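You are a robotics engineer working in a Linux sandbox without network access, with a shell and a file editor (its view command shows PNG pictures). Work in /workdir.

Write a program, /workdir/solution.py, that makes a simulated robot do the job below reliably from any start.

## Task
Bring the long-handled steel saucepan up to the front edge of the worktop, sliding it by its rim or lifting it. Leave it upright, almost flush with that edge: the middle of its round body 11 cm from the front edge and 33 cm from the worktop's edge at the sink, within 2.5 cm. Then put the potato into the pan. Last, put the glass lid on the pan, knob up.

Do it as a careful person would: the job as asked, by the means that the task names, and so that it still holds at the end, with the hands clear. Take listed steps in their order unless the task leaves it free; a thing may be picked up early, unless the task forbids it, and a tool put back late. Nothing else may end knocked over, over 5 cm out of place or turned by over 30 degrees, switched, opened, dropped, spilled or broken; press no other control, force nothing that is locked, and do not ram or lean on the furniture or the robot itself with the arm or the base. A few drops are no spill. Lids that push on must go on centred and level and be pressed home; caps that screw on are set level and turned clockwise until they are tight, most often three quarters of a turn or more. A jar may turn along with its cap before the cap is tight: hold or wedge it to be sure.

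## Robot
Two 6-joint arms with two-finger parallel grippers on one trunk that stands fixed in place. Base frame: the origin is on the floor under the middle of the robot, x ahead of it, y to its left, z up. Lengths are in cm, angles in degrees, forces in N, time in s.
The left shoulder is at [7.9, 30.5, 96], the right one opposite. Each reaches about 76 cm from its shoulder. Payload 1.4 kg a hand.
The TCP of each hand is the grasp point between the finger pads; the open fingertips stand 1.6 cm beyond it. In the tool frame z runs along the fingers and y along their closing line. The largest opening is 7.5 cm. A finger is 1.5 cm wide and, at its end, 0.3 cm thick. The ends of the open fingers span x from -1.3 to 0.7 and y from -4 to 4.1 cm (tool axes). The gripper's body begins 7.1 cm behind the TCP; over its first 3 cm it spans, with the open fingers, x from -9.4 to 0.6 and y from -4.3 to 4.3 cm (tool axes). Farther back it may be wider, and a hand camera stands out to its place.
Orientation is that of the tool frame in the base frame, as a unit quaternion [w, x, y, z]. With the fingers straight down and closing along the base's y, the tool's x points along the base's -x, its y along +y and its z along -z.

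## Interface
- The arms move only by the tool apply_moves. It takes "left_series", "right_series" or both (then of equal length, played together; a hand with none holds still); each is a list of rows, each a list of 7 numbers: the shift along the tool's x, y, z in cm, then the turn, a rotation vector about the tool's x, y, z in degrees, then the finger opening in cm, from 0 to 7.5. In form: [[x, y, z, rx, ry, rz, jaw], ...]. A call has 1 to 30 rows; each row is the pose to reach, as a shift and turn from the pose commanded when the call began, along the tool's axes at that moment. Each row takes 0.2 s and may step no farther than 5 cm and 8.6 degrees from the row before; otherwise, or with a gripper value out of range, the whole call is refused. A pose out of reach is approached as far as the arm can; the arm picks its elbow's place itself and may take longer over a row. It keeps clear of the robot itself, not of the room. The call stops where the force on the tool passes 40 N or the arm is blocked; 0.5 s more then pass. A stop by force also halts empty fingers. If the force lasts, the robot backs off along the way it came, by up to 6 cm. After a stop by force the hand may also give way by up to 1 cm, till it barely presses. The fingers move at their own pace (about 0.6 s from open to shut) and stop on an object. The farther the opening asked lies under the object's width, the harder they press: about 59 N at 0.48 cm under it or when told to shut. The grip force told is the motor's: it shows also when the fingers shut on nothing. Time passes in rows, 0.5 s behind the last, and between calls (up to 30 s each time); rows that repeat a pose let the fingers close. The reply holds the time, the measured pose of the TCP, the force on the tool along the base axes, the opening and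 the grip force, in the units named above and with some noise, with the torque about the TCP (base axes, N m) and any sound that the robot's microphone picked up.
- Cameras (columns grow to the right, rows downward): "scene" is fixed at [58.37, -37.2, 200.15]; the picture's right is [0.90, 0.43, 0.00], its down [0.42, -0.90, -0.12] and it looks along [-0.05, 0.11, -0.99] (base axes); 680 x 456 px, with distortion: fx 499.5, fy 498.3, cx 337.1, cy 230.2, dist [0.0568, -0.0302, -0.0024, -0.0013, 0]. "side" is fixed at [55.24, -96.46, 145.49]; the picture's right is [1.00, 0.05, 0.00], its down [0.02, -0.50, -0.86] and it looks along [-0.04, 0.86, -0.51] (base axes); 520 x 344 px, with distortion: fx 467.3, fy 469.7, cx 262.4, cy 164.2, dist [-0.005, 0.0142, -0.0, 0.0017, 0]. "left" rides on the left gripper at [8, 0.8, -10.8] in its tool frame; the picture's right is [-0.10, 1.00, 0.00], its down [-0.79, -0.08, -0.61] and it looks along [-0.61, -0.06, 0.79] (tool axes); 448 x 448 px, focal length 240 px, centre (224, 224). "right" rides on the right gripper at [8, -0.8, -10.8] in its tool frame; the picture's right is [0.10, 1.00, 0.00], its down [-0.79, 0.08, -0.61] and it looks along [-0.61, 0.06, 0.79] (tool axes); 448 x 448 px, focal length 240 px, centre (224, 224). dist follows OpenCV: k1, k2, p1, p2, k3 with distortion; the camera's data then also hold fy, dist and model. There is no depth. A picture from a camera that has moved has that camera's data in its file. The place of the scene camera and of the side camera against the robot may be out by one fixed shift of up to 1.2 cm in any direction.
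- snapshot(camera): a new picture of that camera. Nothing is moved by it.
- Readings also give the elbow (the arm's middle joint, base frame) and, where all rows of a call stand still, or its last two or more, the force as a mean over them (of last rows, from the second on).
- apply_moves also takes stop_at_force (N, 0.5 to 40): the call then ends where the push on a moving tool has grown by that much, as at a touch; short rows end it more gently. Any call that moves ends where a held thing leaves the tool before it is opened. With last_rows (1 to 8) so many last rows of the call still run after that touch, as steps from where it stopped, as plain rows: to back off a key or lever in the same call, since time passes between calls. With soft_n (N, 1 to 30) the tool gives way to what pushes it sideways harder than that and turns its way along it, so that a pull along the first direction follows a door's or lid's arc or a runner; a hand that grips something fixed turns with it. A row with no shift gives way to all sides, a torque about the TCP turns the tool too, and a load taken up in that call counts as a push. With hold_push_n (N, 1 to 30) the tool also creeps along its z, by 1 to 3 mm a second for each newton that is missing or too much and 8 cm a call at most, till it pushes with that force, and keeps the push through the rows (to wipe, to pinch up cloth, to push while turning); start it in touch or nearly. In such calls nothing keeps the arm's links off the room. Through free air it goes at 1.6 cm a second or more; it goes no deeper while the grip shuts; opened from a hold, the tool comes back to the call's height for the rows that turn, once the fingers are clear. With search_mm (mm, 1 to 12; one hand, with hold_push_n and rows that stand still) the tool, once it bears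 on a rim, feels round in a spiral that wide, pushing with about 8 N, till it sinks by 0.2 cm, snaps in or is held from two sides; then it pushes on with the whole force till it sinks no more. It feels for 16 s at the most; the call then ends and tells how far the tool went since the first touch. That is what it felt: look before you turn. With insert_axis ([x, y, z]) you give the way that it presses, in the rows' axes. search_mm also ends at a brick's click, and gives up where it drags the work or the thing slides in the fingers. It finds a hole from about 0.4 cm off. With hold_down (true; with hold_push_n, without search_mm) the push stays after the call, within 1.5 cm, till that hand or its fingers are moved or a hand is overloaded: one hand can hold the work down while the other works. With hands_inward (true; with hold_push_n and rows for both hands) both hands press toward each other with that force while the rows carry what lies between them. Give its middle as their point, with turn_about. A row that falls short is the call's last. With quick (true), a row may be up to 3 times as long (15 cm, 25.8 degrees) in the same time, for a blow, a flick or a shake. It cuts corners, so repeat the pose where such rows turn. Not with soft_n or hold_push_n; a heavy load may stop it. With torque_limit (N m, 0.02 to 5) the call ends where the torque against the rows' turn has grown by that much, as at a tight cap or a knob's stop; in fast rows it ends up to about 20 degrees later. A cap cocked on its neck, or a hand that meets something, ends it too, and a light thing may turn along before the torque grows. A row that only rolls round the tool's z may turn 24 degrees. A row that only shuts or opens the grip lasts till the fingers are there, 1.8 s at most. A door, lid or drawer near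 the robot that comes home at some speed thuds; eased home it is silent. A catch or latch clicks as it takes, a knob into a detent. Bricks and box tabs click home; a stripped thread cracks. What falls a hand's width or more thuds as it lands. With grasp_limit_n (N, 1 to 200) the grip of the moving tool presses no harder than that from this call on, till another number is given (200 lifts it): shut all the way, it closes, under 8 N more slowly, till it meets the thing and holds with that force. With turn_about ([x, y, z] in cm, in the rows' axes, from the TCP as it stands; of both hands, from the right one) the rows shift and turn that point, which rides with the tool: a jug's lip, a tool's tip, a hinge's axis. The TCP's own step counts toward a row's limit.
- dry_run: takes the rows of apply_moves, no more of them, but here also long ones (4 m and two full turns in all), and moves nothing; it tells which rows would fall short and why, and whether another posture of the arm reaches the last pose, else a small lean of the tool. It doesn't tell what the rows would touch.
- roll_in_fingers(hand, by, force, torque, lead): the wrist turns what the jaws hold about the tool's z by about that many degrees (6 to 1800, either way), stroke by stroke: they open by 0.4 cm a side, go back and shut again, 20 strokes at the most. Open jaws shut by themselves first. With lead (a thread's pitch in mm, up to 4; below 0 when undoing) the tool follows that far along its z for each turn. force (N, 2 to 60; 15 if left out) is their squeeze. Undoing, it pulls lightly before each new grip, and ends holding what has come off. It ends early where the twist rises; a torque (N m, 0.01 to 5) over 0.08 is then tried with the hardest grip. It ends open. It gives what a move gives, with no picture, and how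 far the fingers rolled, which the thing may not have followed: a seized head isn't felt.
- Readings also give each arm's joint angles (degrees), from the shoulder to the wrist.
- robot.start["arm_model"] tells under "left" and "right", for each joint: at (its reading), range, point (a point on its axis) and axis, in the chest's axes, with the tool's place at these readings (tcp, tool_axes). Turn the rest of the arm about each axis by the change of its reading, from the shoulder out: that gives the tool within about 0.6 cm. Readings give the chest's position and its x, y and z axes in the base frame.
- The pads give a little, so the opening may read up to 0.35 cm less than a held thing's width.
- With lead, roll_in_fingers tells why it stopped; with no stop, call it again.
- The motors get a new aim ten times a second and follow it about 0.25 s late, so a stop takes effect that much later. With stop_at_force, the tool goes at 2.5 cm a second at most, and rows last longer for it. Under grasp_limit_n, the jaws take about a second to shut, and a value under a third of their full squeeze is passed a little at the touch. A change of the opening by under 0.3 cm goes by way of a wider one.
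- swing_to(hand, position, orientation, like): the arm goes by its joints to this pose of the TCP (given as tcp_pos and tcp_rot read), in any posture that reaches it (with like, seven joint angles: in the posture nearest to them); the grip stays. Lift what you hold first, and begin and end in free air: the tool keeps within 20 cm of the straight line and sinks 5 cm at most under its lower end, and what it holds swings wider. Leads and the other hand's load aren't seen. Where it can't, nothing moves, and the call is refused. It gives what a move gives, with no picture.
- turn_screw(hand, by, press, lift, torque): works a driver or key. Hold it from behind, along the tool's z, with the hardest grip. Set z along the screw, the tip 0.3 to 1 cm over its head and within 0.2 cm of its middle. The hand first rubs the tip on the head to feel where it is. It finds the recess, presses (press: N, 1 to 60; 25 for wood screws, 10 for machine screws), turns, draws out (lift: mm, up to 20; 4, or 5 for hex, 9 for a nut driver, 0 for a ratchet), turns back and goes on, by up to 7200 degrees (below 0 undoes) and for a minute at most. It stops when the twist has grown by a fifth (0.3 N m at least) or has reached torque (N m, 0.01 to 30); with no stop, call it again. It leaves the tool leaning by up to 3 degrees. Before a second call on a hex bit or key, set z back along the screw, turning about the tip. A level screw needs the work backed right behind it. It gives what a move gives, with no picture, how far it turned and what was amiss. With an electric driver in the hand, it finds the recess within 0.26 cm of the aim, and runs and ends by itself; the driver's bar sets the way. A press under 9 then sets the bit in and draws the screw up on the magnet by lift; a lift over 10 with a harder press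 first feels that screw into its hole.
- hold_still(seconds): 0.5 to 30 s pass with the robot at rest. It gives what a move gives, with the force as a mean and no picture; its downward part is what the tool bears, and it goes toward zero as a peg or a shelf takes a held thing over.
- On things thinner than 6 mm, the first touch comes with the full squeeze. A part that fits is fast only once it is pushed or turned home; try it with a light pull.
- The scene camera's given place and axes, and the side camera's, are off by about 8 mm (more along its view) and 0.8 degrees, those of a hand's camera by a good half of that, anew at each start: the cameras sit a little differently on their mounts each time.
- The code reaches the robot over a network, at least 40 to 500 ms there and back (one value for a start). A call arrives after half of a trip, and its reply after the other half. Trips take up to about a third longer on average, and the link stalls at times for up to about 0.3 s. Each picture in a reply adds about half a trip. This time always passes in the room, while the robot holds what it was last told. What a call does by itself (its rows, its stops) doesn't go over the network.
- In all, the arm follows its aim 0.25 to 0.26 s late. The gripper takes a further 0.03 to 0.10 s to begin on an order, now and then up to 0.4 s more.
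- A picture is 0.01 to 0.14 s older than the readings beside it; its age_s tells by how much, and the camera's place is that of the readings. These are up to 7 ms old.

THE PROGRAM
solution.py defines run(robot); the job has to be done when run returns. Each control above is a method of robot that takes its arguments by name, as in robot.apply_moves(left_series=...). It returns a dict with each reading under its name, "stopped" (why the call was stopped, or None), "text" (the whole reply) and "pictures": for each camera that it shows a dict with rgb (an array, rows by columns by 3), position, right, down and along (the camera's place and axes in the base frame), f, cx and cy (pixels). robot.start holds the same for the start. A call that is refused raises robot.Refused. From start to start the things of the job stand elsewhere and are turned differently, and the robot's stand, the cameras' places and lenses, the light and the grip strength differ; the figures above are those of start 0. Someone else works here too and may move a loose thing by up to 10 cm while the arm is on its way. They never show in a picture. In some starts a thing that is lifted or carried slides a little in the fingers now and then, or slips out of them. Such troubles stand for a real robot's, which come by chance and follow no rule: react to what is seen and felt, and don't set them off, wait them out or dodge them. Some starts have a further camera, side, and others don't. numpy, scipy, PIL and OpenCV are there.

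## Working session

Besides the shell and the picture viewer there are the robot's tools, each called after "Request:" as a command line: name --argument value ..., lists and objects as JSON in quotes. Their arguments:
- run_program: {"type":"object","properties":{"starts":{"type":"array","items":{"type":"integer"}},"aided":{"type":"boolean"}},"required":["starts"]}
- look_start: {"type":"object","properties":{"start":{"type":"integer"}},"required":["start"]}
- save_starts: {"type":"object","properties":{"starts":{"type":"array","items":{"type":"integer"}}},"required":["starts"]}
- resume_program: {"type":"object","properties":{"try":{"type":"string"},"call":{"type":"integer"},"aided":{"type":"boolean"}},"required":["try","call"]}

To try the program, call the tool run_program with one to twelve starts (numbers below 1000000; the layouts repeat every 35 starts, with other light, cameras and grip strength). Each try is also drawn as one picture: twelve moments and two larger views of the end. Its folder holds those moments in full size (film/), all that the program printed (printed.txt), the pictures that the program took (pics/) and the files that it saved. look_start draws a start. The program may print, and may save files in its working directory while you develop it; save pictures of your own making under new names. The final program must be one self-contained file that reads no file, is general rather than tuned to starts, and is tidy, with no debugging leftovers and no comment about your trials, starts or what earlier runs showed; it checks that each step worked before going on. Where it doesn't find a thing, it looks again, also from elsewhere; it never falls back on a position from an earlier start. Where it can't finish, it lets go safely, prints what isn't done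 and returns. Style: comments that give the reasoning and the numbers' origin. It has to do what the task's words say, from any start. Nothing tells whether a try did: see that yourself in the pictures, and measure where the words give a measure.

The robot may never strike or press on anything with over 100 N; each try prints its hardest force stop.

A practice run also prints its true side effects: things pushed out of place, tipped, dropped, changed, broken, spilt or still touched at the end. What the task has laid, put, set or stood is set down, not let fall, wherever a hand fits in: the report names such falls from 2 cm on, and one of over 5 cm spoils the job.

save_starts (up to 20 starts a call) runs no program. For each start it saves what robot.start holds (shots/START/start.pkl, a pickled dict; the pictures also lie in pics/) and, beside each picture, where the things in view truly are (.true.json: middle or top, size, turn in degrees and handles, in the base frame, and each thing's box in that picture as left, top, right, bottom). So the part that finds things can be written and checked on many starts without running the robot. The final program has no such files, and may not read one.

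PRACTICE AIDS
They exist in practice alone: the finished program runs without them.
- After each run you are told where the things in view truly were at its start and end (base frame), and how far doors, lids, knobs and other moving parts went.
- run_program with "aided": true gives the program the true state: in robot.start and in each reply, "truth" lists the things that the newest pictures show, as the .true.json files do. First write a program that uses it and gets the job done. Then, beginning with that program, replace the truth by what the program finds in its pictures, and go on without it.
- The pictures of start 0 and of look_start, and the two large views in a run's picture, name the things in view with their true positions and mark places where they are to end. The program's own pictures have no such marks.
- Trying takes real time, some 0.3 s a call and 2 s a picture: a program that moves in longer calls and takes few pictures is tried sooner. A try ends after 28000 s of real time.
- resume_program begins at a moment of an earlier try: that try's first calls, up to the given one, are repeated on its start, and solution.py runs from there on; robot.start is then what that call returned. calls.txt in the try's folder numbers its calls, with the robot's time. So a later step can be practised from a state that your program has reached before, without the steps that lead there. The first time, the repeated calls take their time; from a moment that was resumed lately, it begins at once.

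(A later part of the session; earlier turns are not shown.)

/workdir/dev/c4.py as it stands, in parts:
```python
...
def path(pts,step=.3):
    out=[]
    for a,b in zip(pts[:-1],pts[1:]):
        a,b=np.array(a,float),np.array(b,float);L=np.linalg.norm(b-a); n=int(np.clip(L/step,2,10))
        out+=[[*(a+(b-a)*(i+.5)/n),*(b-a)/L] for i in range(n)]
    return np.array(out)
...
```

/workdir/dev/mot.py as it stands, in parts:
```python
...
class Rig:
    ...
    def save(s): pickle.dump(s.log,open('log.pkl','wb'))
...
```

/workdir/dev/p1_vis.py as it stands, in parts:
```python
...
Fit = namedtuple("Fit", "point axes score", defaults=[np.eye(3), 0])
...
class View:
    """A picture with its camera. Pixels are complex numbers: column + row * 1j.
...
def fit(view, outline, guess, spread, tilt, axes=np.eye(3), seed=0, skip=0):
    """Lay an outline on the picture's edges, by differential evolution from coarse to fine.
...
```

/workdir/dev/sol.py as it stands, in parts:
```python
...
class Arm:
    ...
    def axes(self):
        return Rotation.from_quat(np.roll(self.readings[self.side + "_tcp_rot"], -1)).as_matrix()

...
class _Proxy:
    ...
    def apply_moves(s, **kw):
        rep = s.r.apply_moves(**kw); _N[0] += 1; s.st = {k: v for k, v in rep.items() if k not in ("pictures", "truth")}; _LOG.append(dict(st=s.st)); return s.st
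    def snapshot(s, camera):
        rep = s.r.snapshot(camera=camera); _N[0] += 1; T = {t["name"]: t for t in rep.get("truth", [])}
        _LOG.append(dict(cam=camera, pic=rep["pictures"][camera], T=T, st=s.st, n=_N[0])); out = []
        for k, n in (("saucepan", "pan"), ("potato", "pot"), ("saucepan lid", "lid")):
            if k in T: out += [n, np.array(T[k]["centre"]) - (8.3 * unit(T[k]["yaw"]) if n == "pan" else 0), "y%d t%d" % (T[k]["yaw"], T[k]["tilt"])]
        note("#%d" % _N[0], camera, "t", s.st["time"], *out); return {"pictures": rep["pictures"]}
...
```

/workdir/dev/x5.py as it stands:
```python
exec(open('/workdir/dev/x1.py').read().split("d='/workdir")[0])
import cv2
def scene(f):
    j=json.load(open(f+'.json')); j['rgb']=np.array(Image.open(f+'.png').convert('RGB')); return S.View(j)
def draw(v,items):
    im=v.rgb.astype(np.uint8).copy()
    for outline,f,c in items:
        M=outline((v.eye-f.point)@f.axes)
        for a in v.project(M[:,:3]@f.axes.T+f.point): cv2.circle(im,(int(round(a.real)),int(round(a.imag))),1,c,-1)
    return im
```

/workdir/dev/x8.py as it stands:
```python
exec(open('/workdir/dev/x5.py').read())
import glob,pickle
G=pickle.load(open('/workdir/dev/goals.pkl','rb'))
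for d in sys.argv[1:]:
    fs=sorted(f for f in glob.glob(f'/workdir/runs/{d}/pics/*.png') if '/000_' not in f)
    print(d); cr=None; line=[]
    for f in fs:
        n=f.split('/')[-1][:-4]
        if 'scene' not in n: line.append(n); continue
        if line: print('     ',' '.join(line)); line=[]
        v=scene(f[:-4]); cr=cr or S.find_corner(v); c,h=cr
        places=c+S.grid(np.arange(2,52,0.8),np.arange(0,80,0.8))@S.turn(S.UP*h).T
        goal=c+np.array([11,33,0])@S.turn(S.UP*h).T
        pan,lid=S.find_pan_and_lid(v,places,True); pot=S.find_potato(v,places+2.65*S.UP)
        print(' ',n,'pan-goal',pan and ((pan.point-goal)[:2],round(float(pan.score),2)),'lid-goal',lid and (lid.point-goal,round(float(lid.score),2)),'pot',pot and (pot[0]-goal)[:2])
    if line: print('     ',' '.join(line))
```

View /workdir/runs/038_start2049/film.png

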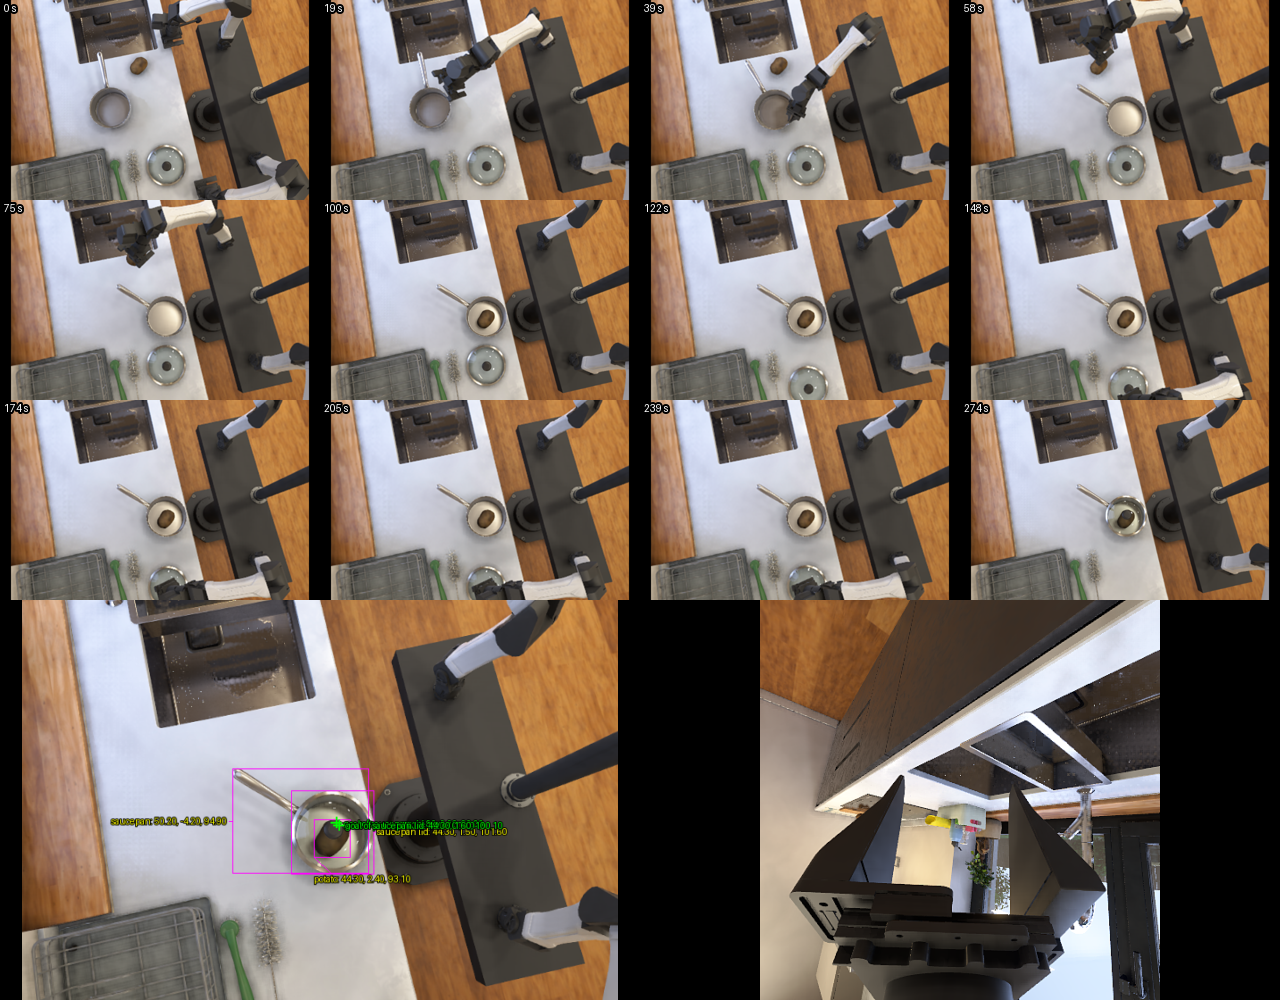

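```bash
cd /workdir; python3 -c "
from PIL import Image
d='runs/038_start2049/pics/'
n=['095_left','114_left','134_left','154_left','163_left','166_left']
im=Image.new('RGB',(448*3,448*2))
for i,k in enumerate(n): im.paste(Image.open(d+k+'.png'),(448*(i%3),448*(i//3)))
im.save('dev/grips2049.png')
"; python3 dev/x8.py 038_start2049 038_start2048 2>&1 | tail -30
```

```text
038_start2049
  009_scene pan-goal (array([23.13, -8.31]), 0.42) lid-goal (array([ 4.65, 22.02,  0.  ]), 0.55) pot [  7.   -26.14]
      013_right 019_right
  034_scene pan-goal (array([0.12, 0.97]), 0.45) lid-goal (array([ 4.65, 22.02,  0.  ]), 0.54) pot [  7.01 -26.16]
      038_right 043_right 047_right 055_right
  068_scene pan-goal (array([-0.04,  0.89]), 0.43) lid-goal (array([ 4.65, 22.02,  0.  ]), 0.54) pot [0.15 1.63]
      073_left 078_left
  083_scene pan-goal (array([0.04, 0.93]), 0.44) lid-goal (array([ 5.99, 31.35,  0.  ]), 0.45) pot [0.16 1.63]
      086_left 090_left 092_left 095_left
  103_scene pan-goal (array([0.04, 0.93]), 0.44) lid-goal (array([ 6.02, 31.53,  0.  ]), 0.47) pot [0.16 1.63]
      106_left 110_left 112_left 114_left
  123_scene pan-goal (array([-0.06,  0.83]), 0.42) lid-goal (array([ 6.88, 31.34,  0.  ]), 0.45) pot [0.16 1.63]
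      126_left 130_left 132_left 134_left
  142_scene pan-goal (array([0.04, 0.93]), 0.44) lid-goal (array([ 7.42, 30.83,  0.  ]), 0.45) pot [0.15 1.63]
      145_left 150_left 152_left 154_left 163_left 166_left 175_left
  179_scene pan-goal (array([0.01, 0.74]), 0.36) lid-goal (array([-0.01,  0.72,  8.65]), 0.42) pot [0.28 1.69]
038_start2048
  009_scene pan-goal (array([24.59, -5.46]), 0.46) lid-goal (array([ 5.02, 19.66,  0.  ]), 0.44) pot [  2.73 -21.96]
      013_right 018_right
  034_scene pan-goal (array([ 0.18, -0.4 ]), 0.34) lid-goal (array([ 5.01, 19.66,  0.  ]), 0.44) pot [  2.72 -21.94]
      038_right 044_right 049_right 058_right
  071_scene pan-goal (array([ 0.32, -0.32]), 0.35) lid-goal (array([ 5.02, 19.66,  0.  ]), 0.44) pot [ 1.   -0.22]
      076_right 080_right 082_right
  093_scene pan-goal (array([ 0.3 , -0.33]), 0.35) lid-goal (array([ 4.83, 19.12,  0.  ]), 0.45) pot [ 0.99 -0.23]
      097_right 100_right 103_right 114_right 118_right 129_right
  133_scene pan-goal (array([0.29, 0.05]), 0.34) lid-goal (array([ 0.24, -0.07,  8.65]), 0.39) pot [ 0.61 -4.81]
```

View /workdir/dev/grips2049.png

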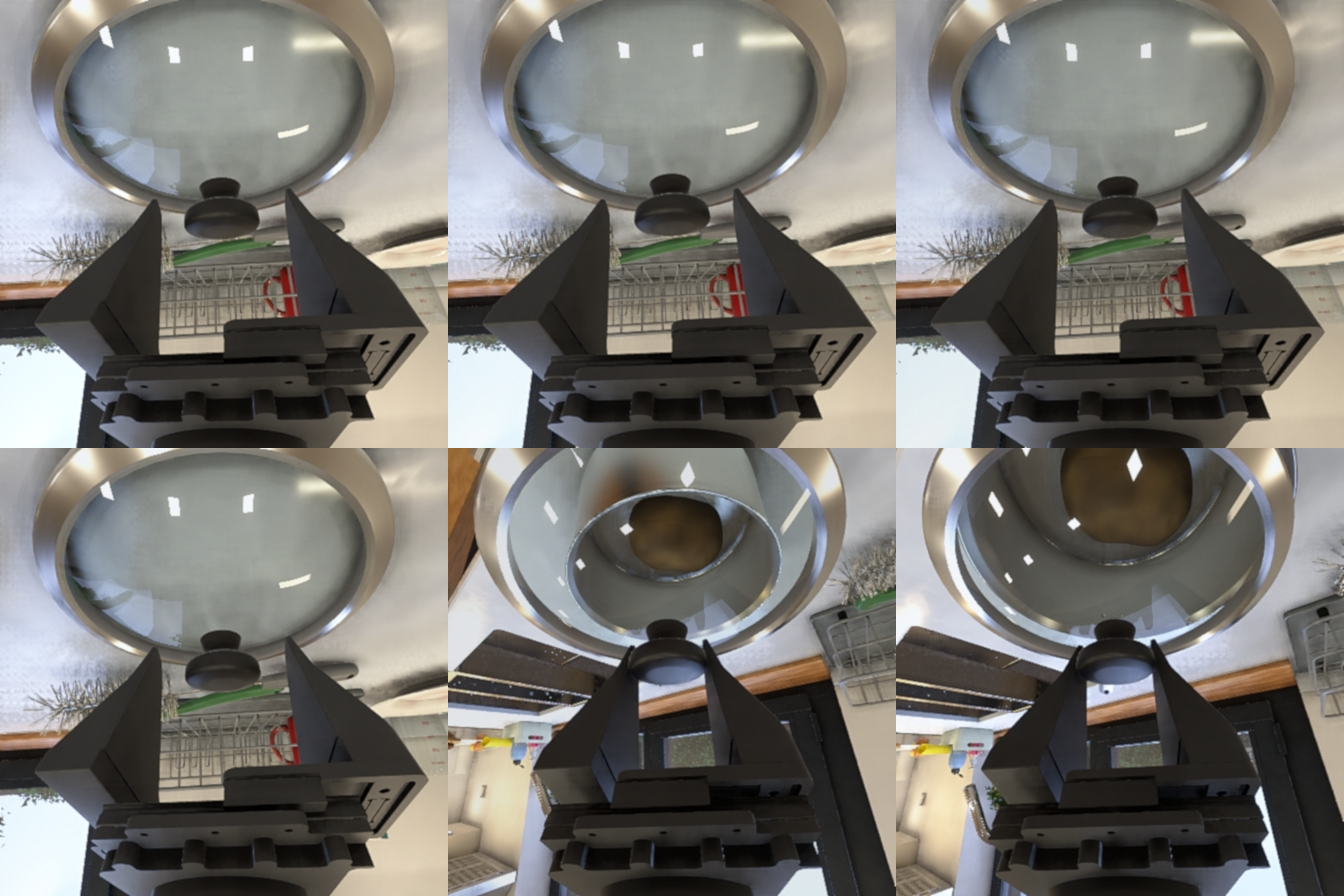

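```bash
cd /workdir; cmp solution.py dev/bak3/solution_pre037.py && cp solution.py dev/bak3/solution_run039_36of36.py; md5sum solution.py
cat > solution.py <<'E'
import numpy as np
from scipy.spatial.transform import Rotation
def show(r, tag):
    p=np.array(r['left_tcp_pos']); R=Rotation.from_quat(np.roll(r['left_tcp_rot'],-1)).as_matrix()
    print(tag, 't',r['time'],'tcp',p,'w',r['left_gripper_width'],'g',r['left_grip_force'],'stopped',r.get('stopped'), 'tilt %.0f'%np.degrees(np.arccos(-R[2,2])))
    for t in r.get('truth') or []:
        if 'lid' in str(t.get('name','')): print('   ', {k:v for k,v in t.items() if k not in('box','size')})
    return p,R
def run(robot):
    print(robot.start['text'][:600])
    show(robot.start,'start')
    show(robot.snapshot(camera='left'),'snap')
E
```

```text
b938b7c0256a6fe683a7a2110ba568ec  solution.py
```

Request:
resume_program --try "038_start2049" --call 78 --aided true

```text
start 2049: the program crashed; ended at 147 s after 1 calls; force stops 0; side effects: saucepan lid is still touched; picture: runs/040_start2049/film.png
truly, at the start (base frame, cm): saucepan middle [67.5, -15.8, 94.9], turned -90.0 degrees; potato middle [51.5, -25.7, 92.6], turned -140.0 degrees; saucepan lid middle [48.7, 22.7, 92.9], turned -94.0 degrees; dishwasher start button middle [35.4, -23.6, 79.1], slid to -0.0 (shut 0.0, open 0.2); bottle brush middle [63.5, 30.0, 93.2], turned -92.0 degrees; cutlery drawer middle [53.2, 60.5, 72.7], slid to 0.0 (shut 0.0, open 46.0); dish brush middle [70.5, 27.0, 92.0], turned -86.0 degrees
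truly, at the end (base frame, cm): saucepan middle [50.2, -4.2, 94.9], turned -44.0 degrees; long worktop top [47.0, 42.0, 90.0], turned -90.0 degrees; potato middle [44.3, 2.4, 93.1], turned -134.0 degrees; saucepan lid middle [49.2, 32.0, 94.4], turned -94.0 degrees; bottle brush middle [63.5, 30.0, 93.2], turned -92.0 degrees; dish brush middle [70.5, 27.0, 92.0], turned -86.0 degrees; drip tray middle [91.4, 31.2, 90.6], turned -90.0 degrees; dish rack middle [91.4, 31.2, 96.6], turned -90.0 degrees
truly, parts that move: dishwasher start button slides from 0 (shut) to 2 (open) mm: -0 at the start, -0 to -0 on the way, -0 at the end; cutlery drawer slides from 0 (shut) to 460 (open) mm: 0 at the start, 0 to 0 on the way, 0 at the end
time: 146.1
left_tcp_pos: [50.06, 32.18, 96.33]
left_tcp_rot: [0.253, -0.019, 0.967, 0.005]
left_wrist_force: [-8.1, 0.1, -6.4]
left_ft_torque: [-0.03, -0.02, -0.05]
left_gripper_width: 3.92
left_grip_force: 52.7
left_joint angles: [-2.9, 19.9, 0.0, 87.0, 43.7, 89.6, -0.6]
left_elbow: [17.13, 30.7, 120.6]
right_tcp_pos: [22.54, -54.16, 109.6]
right_tcp_rot: [0.274, 0.438, 0.844, -0.141]
right_wrist_force: [-0.7, 0.7, -1.0]
right_ft_torque: [0.0, 0.03, -0.04]
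right_gripper_width: 7.48
right_grip_force: 0.0
right_joint angles: [-55.8, -14.0, 0.0, 94.3, 63.8, 89.4, -0.7]
right_elbow: [3.46, -26.1
start t 146.1 tcp [50.06 32.18 96.33] w 3.92 g 52.7 stopped None tilt 29
    {'name': 'saucepan lid', 'centre': [49.2, 32.0, 94.4], 'yaw': -94.0, 'tilt': 3, 'foot_top_z': [91.0, 97.9], 'handles': [[49.1, 32.0, 96.7]]}
Traceback (most recent call last):
  File "solution.py", line 12, in run
    show(robot.snapshot(camera='left'),'snap')
    ~~~~^^^^^^^^^^^^^^^^^^^^^^^^^^^^^^^^^^^^^^
  File "solution.py", line 4, in show
    p=np.array(r['left_tcp_pos']); R=Rotation.from_quat(np.roll(r['left_tcp_rot'],-1)).as_matrix()
               ~^^^^^^^^^^^^^^^^
KeyError: 'left_tcp_pos'
```

Request:
resume_program --try "038_start2049" --call 79 --aided true

```text
start 2049: the program crashed; ended at 149 s after 1 calls; force stops 0; side effects: saucepan lid was let fall 4 cm into its place; picture: runs/041_start2049/film.png
truly, at the start (base frame, cm): saucepan middle [67.5, -15.8, 94.9], turned -90.0 degrees; potato middle [51.5, -25.7, 92.6], turned -140.0 degrees; saucepan lid middle [48.7, 22.7, 92.9], turned -94.0 degrees; dishwasher start button middle [35.4, -23.6, 79.1], slid to -0.0 (shut 0.0, open 0.2); bottle brush middle [63.5, 30.0, 93.2], turned -92.0 degrees; cutlery drawer middle [53.2, 60.5, 72.7], slid to 0.0 (shut 0.0, open 46.0); dish brush middle [70.5, 27.0, 92.0], turned -86.0 degrees
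truly, at the end (base frame, cm): saucepan middle [50.2, -4.2, 94.9], turned -44.0 degrees; potato middle [44.3, 2.4, 93.1], turned -134.0 degrees; saucepan lid middle [50.7, 32.0, 92.9], turned -94.0 degrees; bottle brush middle [63.5, 30.0, 93.2], turned -92.0 degrees; dish brush middle [70.5, 27.0, 92.0], turned -86.0 degrees; mug middle [83.0, 45.0, 97.5], turned -70.0 degrees; dish rack middle [91.4, 31.2, 96.6], turned -90.0 degrees; drip tray middle [91.4, 31.2, 90.6], turned -90.0 degrees
truly, parts that move: dishwasher start button slides from 0 (shut) to 2 (open) mm: -0 at the start, -0 to -0 on the way, -0 at the end; cutlery drawer slides from 0 (shut) to 460 (open) mm: 0 at the start, 0 to 0 on the way, 0 at the end
time: 148.3
left_tcp_pos: [51.11, 32.27, 108.15]
left_tcp_rot: [0.291, -0.019, 0.957, 0.006]
left_wrist_force: [-5.3, 0.1, -4.7]
left_ft_torque: [0.0, -0.07, 0.0]
left_gripper_width: 0.01
left_grip_force: 40.5
left_joint angles: [-3.0, 23.3, 0.0, 56.4, 66.6, 89.6, -0.5]
left_elbow: [18.53, 30.7, 120.1]
right_tcp_pos: [22.55, -54.14, 109.6]
right_tcp_rot: [0.274, 0.438, 0.844, -0.141]
right_wrist_force: [-0.2, -0.3, 0.1]
right_ft_torque: [-0.03, 0.0, 0.0]
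right_gripper_width: 7.48
right_grip_force: 0.0
right_joint angles: [-55.8, -14.0, 0.0, 94.3, 63.8, 89.4, -0.7]
right_elbow: [3.46, -26.11, 1
start t 148.3 tcp [ 51.11  32.27 108.15] w 0.01 g 40.5 stopped stopped in row 7 (left hand): the held thing left the tool; the commanded pose is now the measured one tilt 34
    {'name': 'saucepan lid', 'centre': [50.7, 32.0, 92.9], 'yaw': -94.0, 'tilt': 0, 'foot_top_z': [90.0, 95.8], 'handles': [[50.7, 32.0, 95.2]]}
Traceback (most recent call last):
  File "solution.py", line 12, in run
    show(robot.snapshot(camera='left'),'snap')
    ~~~~^^^^^^^^^^^^^^^^^^^^^^^^^^^^^^^^^^^^^^
  File "solution.py", line 4, in show
    p=np.array(r['left_tcp_pos']); R=Rotation.from_quat(np.roll(r['left_tcp_rot'],-1)).as_matrix()
               ~^^^^^^^^^^^^^^^^
KeyError: 'left_tcp_pos'
```

Request:
resume_program --try "038_start2049" --call 131 --aided true

```text
start 2049: the program crashed; ended at 241 s after 1 calls; force stops 0; side effects: saucepan lid is still touched; saucepan lid was dropped, not set down; saucepan lid was let fall 11 cm into its place; picture: runs/042_start2049/film.png
truly, at the start (base frame, cm): saucepan middle [67.5, -15.8, 94.9], turned -90.0 degrees; potato middle [51.5, -25.7, 92.6], turned -140.0 degrees; saucepan lid middle [48.7, 22.7, 92.9], turned -94.0 degrees; dishwasher start button middle [35.4, -23.6, 79.1], slid to -0.0 (shut 0.0, open 0.2); bottle brush middle [63.5, 30.0, 93.2], turned -92.0 degrees; cutlery drawer middle [53.2, 60.5, 72.7], slid to 0.0 (shut 0.0, open 46.0); dish brush middle [70.5, 27.0, 92.0], turned -86.0 degrees
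truly, at the end (base frame, cm): saucepan middle [50.2, -4.2, 94.9], turned -44.0 degrees; long worktop top [47.0, 42.0, 90.0], turned -90.0 degrees; potato middle [44.3, 2.4, 93.1], turned -134.0 degrees; saucepan lid middle [51.5, 31.9, 94.9], turned -94.0 degrees; bottle brush middle [63.5, 30.0, 93.2], turned -92.0 degrees; dish brush middle [70.5, 27.0, 92.0], turned -86.0 degrees; mug middle [83.0, 45.0, 97.5], turned -70.0 degrees; drip tray middle [91.4, 31.2, 90.6], turned -90.0 degrees; dish rack middle [91.4, 31.2, 96.6], turned -90.0 degrees; used plate middle [76.0, 68.5, 91.2], turned -90.0 degrees
truly, parts that move: dishwasher start button slides from 0 (shut) to 2 (open) mm: -0 at the start, -0 to -0 on the way, -0 at the end; cutlery drawer slides from 0 (shut) to 460 (open) mm: 0 at the start, 0 to 0 on the way, 0 at the end
time: 240.2
left_tcp_pos: [51.47, 31.97, 97.93]
left_tcp_rot: [0.252, -0.01, 0.968, 0.004]
left_wrist_force: [-10.0, 0.2, -7.5]
left_ft_torque: [-0.07, -0.07, 0.01]
left_gripper_width: 3.99
left_grip_force: 52.7
left_joint angles: [-2.6, 23.2, 0.0, 78.8, 48.8, 89.4, -1.2]
left_elbow: [18.53, 30.7, 120.1]
right_tcp_pos: [22.55, -54.14, 109.59]
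right_tcp_rot: [0.274, 0.438, 0.844, -0.141]
right_wrist_force: [-0.3, -0.5, 0.1]
right_ft_torque: [-0.03, 0.0, 0.0]
right_gripper_width: 7.48
right_grip_force: 0.0
right_joint angles: [-55.8, -14.0, 0.0, 94.3, 63.8, 89.4, -0.7]
right_elbow: [3.46, -26.11
start t 240.2 tcp [51.47 31.97 97.93] w 3.99 g 52.7 stopped None tilt 29
    {'name': 'saucepan lid', 'centre': [51.4, 31.9, 94.8], 'yaw': -94.0, 'tilt': 1, 'foot_top_z': [91.6, 97.9], 'handles': [[51.5, 31.9, 97.1]]}
Traceback (most recent call last):
  File "solution.py", line 12, in run
    show(robot.snapshot(camera='left'),'snap')
    ~~~~^^^^^^^^^^^^^^^^^^^^^^^^^^^^^^^^^^^^^^
  File "solution.py", line 4, in show
    p=np.array(r['left_tcp_pos']); R=Rotation.from_quat(np.roll(r['left_tcp_rot'],-1)).as_matrix()
               ~^^^^^^^^^^^^^^^^
KeyError: 'left_tcp_pos'
```

```bash
cd /workdir; cp solution.py dev/probe_slip.py; cp dev/bak3/solution_run039_36of36.py solution.py; md5sum solution.py; ls runs | tail -4
```

```text
b938b7c0256a6fe683a7a2110ba568ec  solution.py
039_start2071
040_start2049
041_start2049
042_start2049
```

```bash
cd /workdir; cat runs/038_start2049/pics/095_left.json; echo; cat > dev/x20.py <<'E'
import sys,json,glob,os,numpy as np
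sys.path.insert(0,'/workdir')
from PIL import Image
import solution as S
CAM={'left':(np.array([8,0.8,-10.8]),np.array([[-0.10,1,0],[-0.79,-0.08,-0.61],[-0.61,-0.06,0.79]])),
     'right':(np.array([8,-0.8,-10.8]),np.array([[0.10,1,0],[-0.79,0.08,-0.61],[-0.61,0.06,0.79]]))}
def load(f):
    j=json.load(open(f[:-4]+'.json')); j['rgb']=np.array(Image.open(f).convert('RGB'))
    side='left' if 'left' in os.path.basename(f) else 'right'
    c,A=CAM[side]; u,_,vt=np.linalg.svd(A); A=u@vt
    B=np.array([j['right'],j['down'],j['along']]); R=B.T@A; p=np.array(j['position'])-R@c
    return S.View(j,p),p,R
if __name__=='__main__':
    np.set_printoptions(precision=2,suppress=True)
    d='/workdir/runs/%s/pics/'%sys.argv[1]
    for n in sys.argv[2:]:
        v,p,R=load(glob.glob(d+n+'_*.png')[0])
        ff=S.fit(v,S.finger_outline,p,0.4,0.3,R); off=(ff.point-p)@R
        if ff.score>0.35: v.eye-=R@off
        print(n,'tcp',p,'finger',off,'%.2f'%ff.score)
        g=S.Fit(p-S.KNOB_H*S.UP)
        for seed,(sp,skip) in enumerate([(0.4,0),(0.7,0),(1.2,0),(0.7,1)]):
            f=S.fit(v,S.lid_outline,g.point,sp,3*sp,g.axes,seed,skip)
            k=f.point+S.KNOB_H*f.axes[:,2]
            print('    knob in tool',(k-p)@R,'axis',f.axes[:,2],'%.2f'%f.score)
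E
python3 dev/x20.py 038_start2049 092 095 112 114 132 134 152 154; python3 dev/x20.py 038_start2048 082 103
```

```text
{"position": [37.69, 32.55, 99.88], "right": [0.0429, 0.9978, 0.0499], "down": [0.3763, -0.0625, 0.9244], "along": [0.9255, -0.0209, -0.3782], "f": 239.8, "cx": 224.0, "cy": 224.0, "age_s": 0.032}
092 tcp [49.83 31.91 94.43] finger [ 0.2  -0.14 -0.26] 0.69
    knob in tool [-0.35  0.34 -0.07] axis [0.03 0.   1.  ] 0.41
    knob in tool [-0.36  0.33 -0.07] axis [0.03 0.   1.  ] 0.41
    knob in tool [-0.35  0.34 -0.07] axis [0.03 0.   1.  ] 0.42
    knob in tool [-0.36  0.34 -0.07] axis [0.03 0.   1.  ] 0.41
095 tcp [50.06 32.28 94.57] finger [ 0.18 -0.13 -0.18] 0.64
    knob in tool [-0.01  0.05 -0.17] axis [0.03 0.   1.  ] 0.41
    knob in tool [-0.02  0.05 -0.17] axis [0.03 0.   1.  ] 0.42
    knob in tool [-0.02  0.04 -0.17] axis [0.03 0.   1.  ] 0.42
    knob in tool [-0.02  0.04 -0.16] axis [0.03 0.   1.  ] 0.42
112 tcp [49.6  32.   94.16] finger [ 0.21 -0.15 -0.29] 0.64
    knob in tool [-0.64  0.22 -0.16] axis [0.03 0.   1.  ] 0.43
    knob in tool [-0.64  0.22 -0.16] axis [0.03 0.   1.  ] 0.44
    knob in tool [-0.64  0.22 -0.16] axis [0.03 0.   1.  ] 0.45
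    knob in tool [-0.64  0.22 -0.16] axis [0.03 0.   1.  ] 0.44
114 tcp [50.17 32.25 94.72] finger [ 0.19 -0.15 -0.23] 0.66
    knob in tool [ 0.14  0.2  -0.02] axis [0.03 0.   1.  ] 0.40
    knob in tool [ 0.14  0.2  -0.01] axis [0.03 0.   1.  ] 0.40
    knob in tool [ 0.13  0.21 -0.01] axis [0.03 0.   1.  ] 0.41
    knob in tool [ 0.14  0.2  -0.01] axis [0.03 0.   1.  ] 0.40
132 tcp [50.65 31.81 94.32] finger [ 0.22 -0.15 -0.28] 0.65
    knob in tool [-0.47  0.42 -0.09] axis [0.03 0.   1.  ] 0.42
    knob in tool [-0.47  0.42 -0.09] axis [0.03 0.   1.  ] 0.43
    knob in tool [-0.47  0.42 -0.09] axis [0.03 0.   1.  ] 0.43
    knob in tool [-0.47  0.42 -0.09] axis [0.03 0.   1.  ] 0.43
134 tcp [51.06 32.18 94.57] finger [ 0.22 -0.14 -0.33] 0.66
    knob in tool [ 0.01  0.17 -0.04] axis [0.03 0.   1.  ] 0.43
    knob in tool [ 0.01  0.17 -0.04] axis [0.03 0.   1.  ] 0.43
    knob in tool [ 0.01  0.17 -0.04] axis [0.03 0.   1.  ] 0.43
    knob in tool [ 0.01  0.16 -0.05] axis [0.03 0.   1.  ] 0.43
152 tcp [51.43 31.6  94.96] finger [ 0.18 -0.14 -0.19] 0.66
    knob in tool [0.13 0.22 0.23] axis [0.03 0.   1.  ] 0.44
    knob in tool [0.14 0.22 0.22] axis [0.03 0.   1.  ] 0.44
    knob in tool [0.13 0.22 0.23] axis [0.03 0.   1.  ] 0.44
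    knob in tool [0.13 0.22 0.23] axis [0.03 0.   1.  ] 0.44
154 tcp [51.42 31.74 94.33] finger [ 0.2  -0.14 -0.24] 0.67
    knob in tool [-0.23  0.08 -0.26] axis [0.03 0.   1.  ] 0.44
    knob in tool [-0.22  0.07 -0.26] axis [0.03 0.   1.  ] 0.44
    knob in tool [-0.23  0.08 -0.26] axis [0.03 0.   1.  ] 0.45
    knob in tool [-0.23  0.08 -0.26] axis [0.03 0.   1.  ] 0.44
082 tcp [54.22  4.19 94.85] finger [-0.1  -0.36 -0.71] 0.52
    knob in tool [-0.08 -0.   -0.11] axis [0.   0.01 1.  ] 0.38
    knob in tool [-0.08 -0.01 -0.11] axis [0.   0.01 1.  ] 0.38
    knob in tool [-0.08 -0.   -0.11] axis [0.   0.01 1.  ] 0.38
    knob in tool [-0.08 -0.   -0.11] axis [0.   0.01 1.  ] 0.38
103 tcp [53.96  3.57 94.9 ] finger [-0.1  -0.39 -0.72] 0.55
    knob in tool [-0.09  0.14  0.02] axis [0.   0.01 1.  ] 0.40
    knob in tool [-0.09  0.14  0.02] axis [0.   0.01 1.  ] 0.40
    knob in tool [-0.09  0.14  0.02] axis [0.   0.01 1.  ] 0.40
    knob in tool [-0.09  0.14  0.02] axis [0.   0.01 1.  ] 0.40
```

```bash
cd /workdir; cat > solution.py <<'E'
import numpy as np
from scipy.spatial.transform import Rotation
def run(robot):
    r=robot.start
    for i in range(9):
        p=np.array(r['left_tcp_pos']); R=Rotation.from_quat(np.roll(r['left_tcp_rot'],-1)).as_matrix()
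        s=robot.snapshot(camera='left')
        t=[t for t in s['truth'] if 'lid' in t['name']]
        print(r['time'],'tcp',p,'w',r['left_gripper_width'],'g',r['left_grip_force'],r.get('stopped'),
              [(np.round((np.array(x['handles'][0])-p)@R,1).tolist(),x['tilt']) for x in t])
        if r['left_gripper_width']<1: break
        r=robot.apply_moves(left_series=[[*(np.array([0,0,1.5])@R),0,0,0,0]])
E
```

```text
(no output)
```

Request:
resume_program --try "038_start2049" --call 78 --aided true

```text
start 2049: the program ran to its end; ended at 149 s after 5 calls; force stops 0; side effects: none; picture: runs/043_start2049/film.png
truly, at the start (base frame, cm): saucepan middle [67.5, -15.8, 94.9], turned -90.0 degrees; potato middle [51.5, -25.7, 92.6], turned -140.0 degrees; saucepan lid middle [48.7, 22.7, 92.9], turned -94.0 degrees; dishwasher start button middle [35.4, -23.6, 79.1], slid to -0.0 (shut 0.0, open 0.2); bottle brush middle [63.5, 30.0, 93.2], turned -92.0 degrees; cutlery drawer middle [53.2, 60.5, 72.7], slid to 0.0 (shut 0.0, open 46.0); dish brush middle [70.5, 27.0, 92.0], turned -86.0 degrees
truly, at the end (base frame, cm): saucepan middle [50.2, -4.2, 94.9], turned -44.0 degrees; long worktop top [47.0, 42.0, 90.0], turned -90.0 degrees; potato middle [44.3, 2.4, 93.1], turned -134.0 degrees; saucepan lid middle [50.3, 32.1, 92.9], turned -95.0 degrees; bottle brush middle [63.5, 30.0, 93.2], turned -92.0 degrees; dish brush middle [70.5, 27.0, 92.0], turned -86.0 degrees; mug middle [83.0, 45.0, 97.5], turned -70.0 degrees; drip tray middle [91.4, 31.2, 90.6], turned -90.0 degrees; dish rack middle [91.4, 31.2, 96.6], turned -90.0 degrees
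truly, parts that move: dishwasher start button slides from 0 (shut) to 2 (open) mm: -0 at the start, -0 to -0 on the way, -0 at the end; cutlery drawer slides from 0 (shut) to 460 (open) mm: 0 at the start, 0 to 0 on the way, 0 at the end
146.1 tcp [50.08 32.25 96.34] w 3.96 g 52.7 None [([-0.1, -0.2, -0.5], 1)]
147.5 tcp [50.24 32.26 97.74] w 4.18 g 0.1 None [([1.2, -0.2, 2.2], 0)]
148.8 tcp [50.46 32.25 98.02] w 0.01 g 40.9 stopped in row 1 (left hand): the held thing left the tool; the commanded pose is now the measured one [([1.6, -0.1, 2.4], 0)]
```

Request:
resume_program --try "038_start2049" --call 95 --aided true

```text
start 2049: the program ran to its end; ended at 179 s after 5 calls; force stops 0; side effects: none; picture: runs/044_start2049/film.png
truly, at the start (base frame, cm): saucepan middle [67.5, -15.8, 94.9], turned -90.0 degrees; potato middle [51.5, -25.7, 92.6], turned -140.0 degrees; saucepan lid middle [48.7, 22.7, 92.9], turned -94.0 degrees; dishwasher start button middle [35.4, -23.6, 79.1], slid to -0.0 (shut 0.0, open 0.2); bottle brush middle [63.5, 30.0, 93.2], turned -92.0 degrees; cutlery drawer middle [53.2, 60.5, 72.7], slid to 0.0 (shut 0.0, open 46.0); dish brush middle [70.5, 27.0, 92.0], turned -86.0 degrees
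truly, at the end (base frame, cm): saucepan middle [50.2, -4.2, 94.9], turned -44.0 degrees; long worktop top [47.0, 42.0, 90.0], turned -90.0 degrees; potato middle [44.3, 2.4, 93.1], turned -134.0 degrees; saucepan lid middle [50.7, 31.9, 92.9], turned -94.0 degrees; bottle brush middle [63.5, 30.0, 93.2], turned -92.0 degrees; dish brush middle [70.5, 27.0, 92.0], turned -86.0 degrees; mug middle [83.0, 45.0, 97.5], turned -70.0 degrees; drip tray middle [91.4, 31.2, 90.6], turned -90.0 degrees; dish rack middle [91.4, 31.2, 96.6], turned -90.0 degrees
truly, parts that move: dishwasher start button slides from 0 (shut) to 2 (open) mm: -0 at the start, -0 to -0 on the way, -0 at the end; cutlery drawer slides from 0 (shut) to 460 (open) mm: 0 at the start, 0 to 0 on the way, 0 at the end
176.2 tcp [50.14 32.24 96.41] w 4.0 g 52.7 None [([-0.6, -0.2, 0.1], 3)]
177.6 tcp [50.29 32.25 97.6 ] w 4.13 g 0.1 None [([0.9, -0.4, 2.3], 0)]
178.9 tcp [50.72 32.23 98.27] w 0.01 g 37.3 stopped in row 1 (left hand): the held thing left the tool; the commanded pose is now the measured one [([1.6, -0.3, 2.6], 0)]
```

```bash
cd /workdir; cp solution.py dev/probe_slip.py; cp dev/bak3/solution_run039_36of36.py solution.py; md5sum solution.py
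```

```text
b938b7c0256a6fe683a7a2110ba568ec  solution.py
```

```bash
cd /workdir; cmp solution.py runs/039_start2071/solution.py && cmp solution.py runs/037_start2036/solution.py && echo "identical to the tested file"; python3 -c "import solution; print(callable(solution.run))"; grep -nE "open\(|pickle|truth|imwrite|\.save\(|np\.load|sleep" solution.py || echo "no file access, aids or sleeps"; grep -n "print(" solution.py
```

```text
identical to the tested file
True
no file access, aids or sleeps
1252:                print("While letting go:", trouble)
1253:        print("Not done:", "; ".join(undone) or "the last look could not confirm the result")
1265:                print("Done: the pan stands at the front edge, with the potato in it and the lid on.")
1270:            print("Looking again:", trouble)
```

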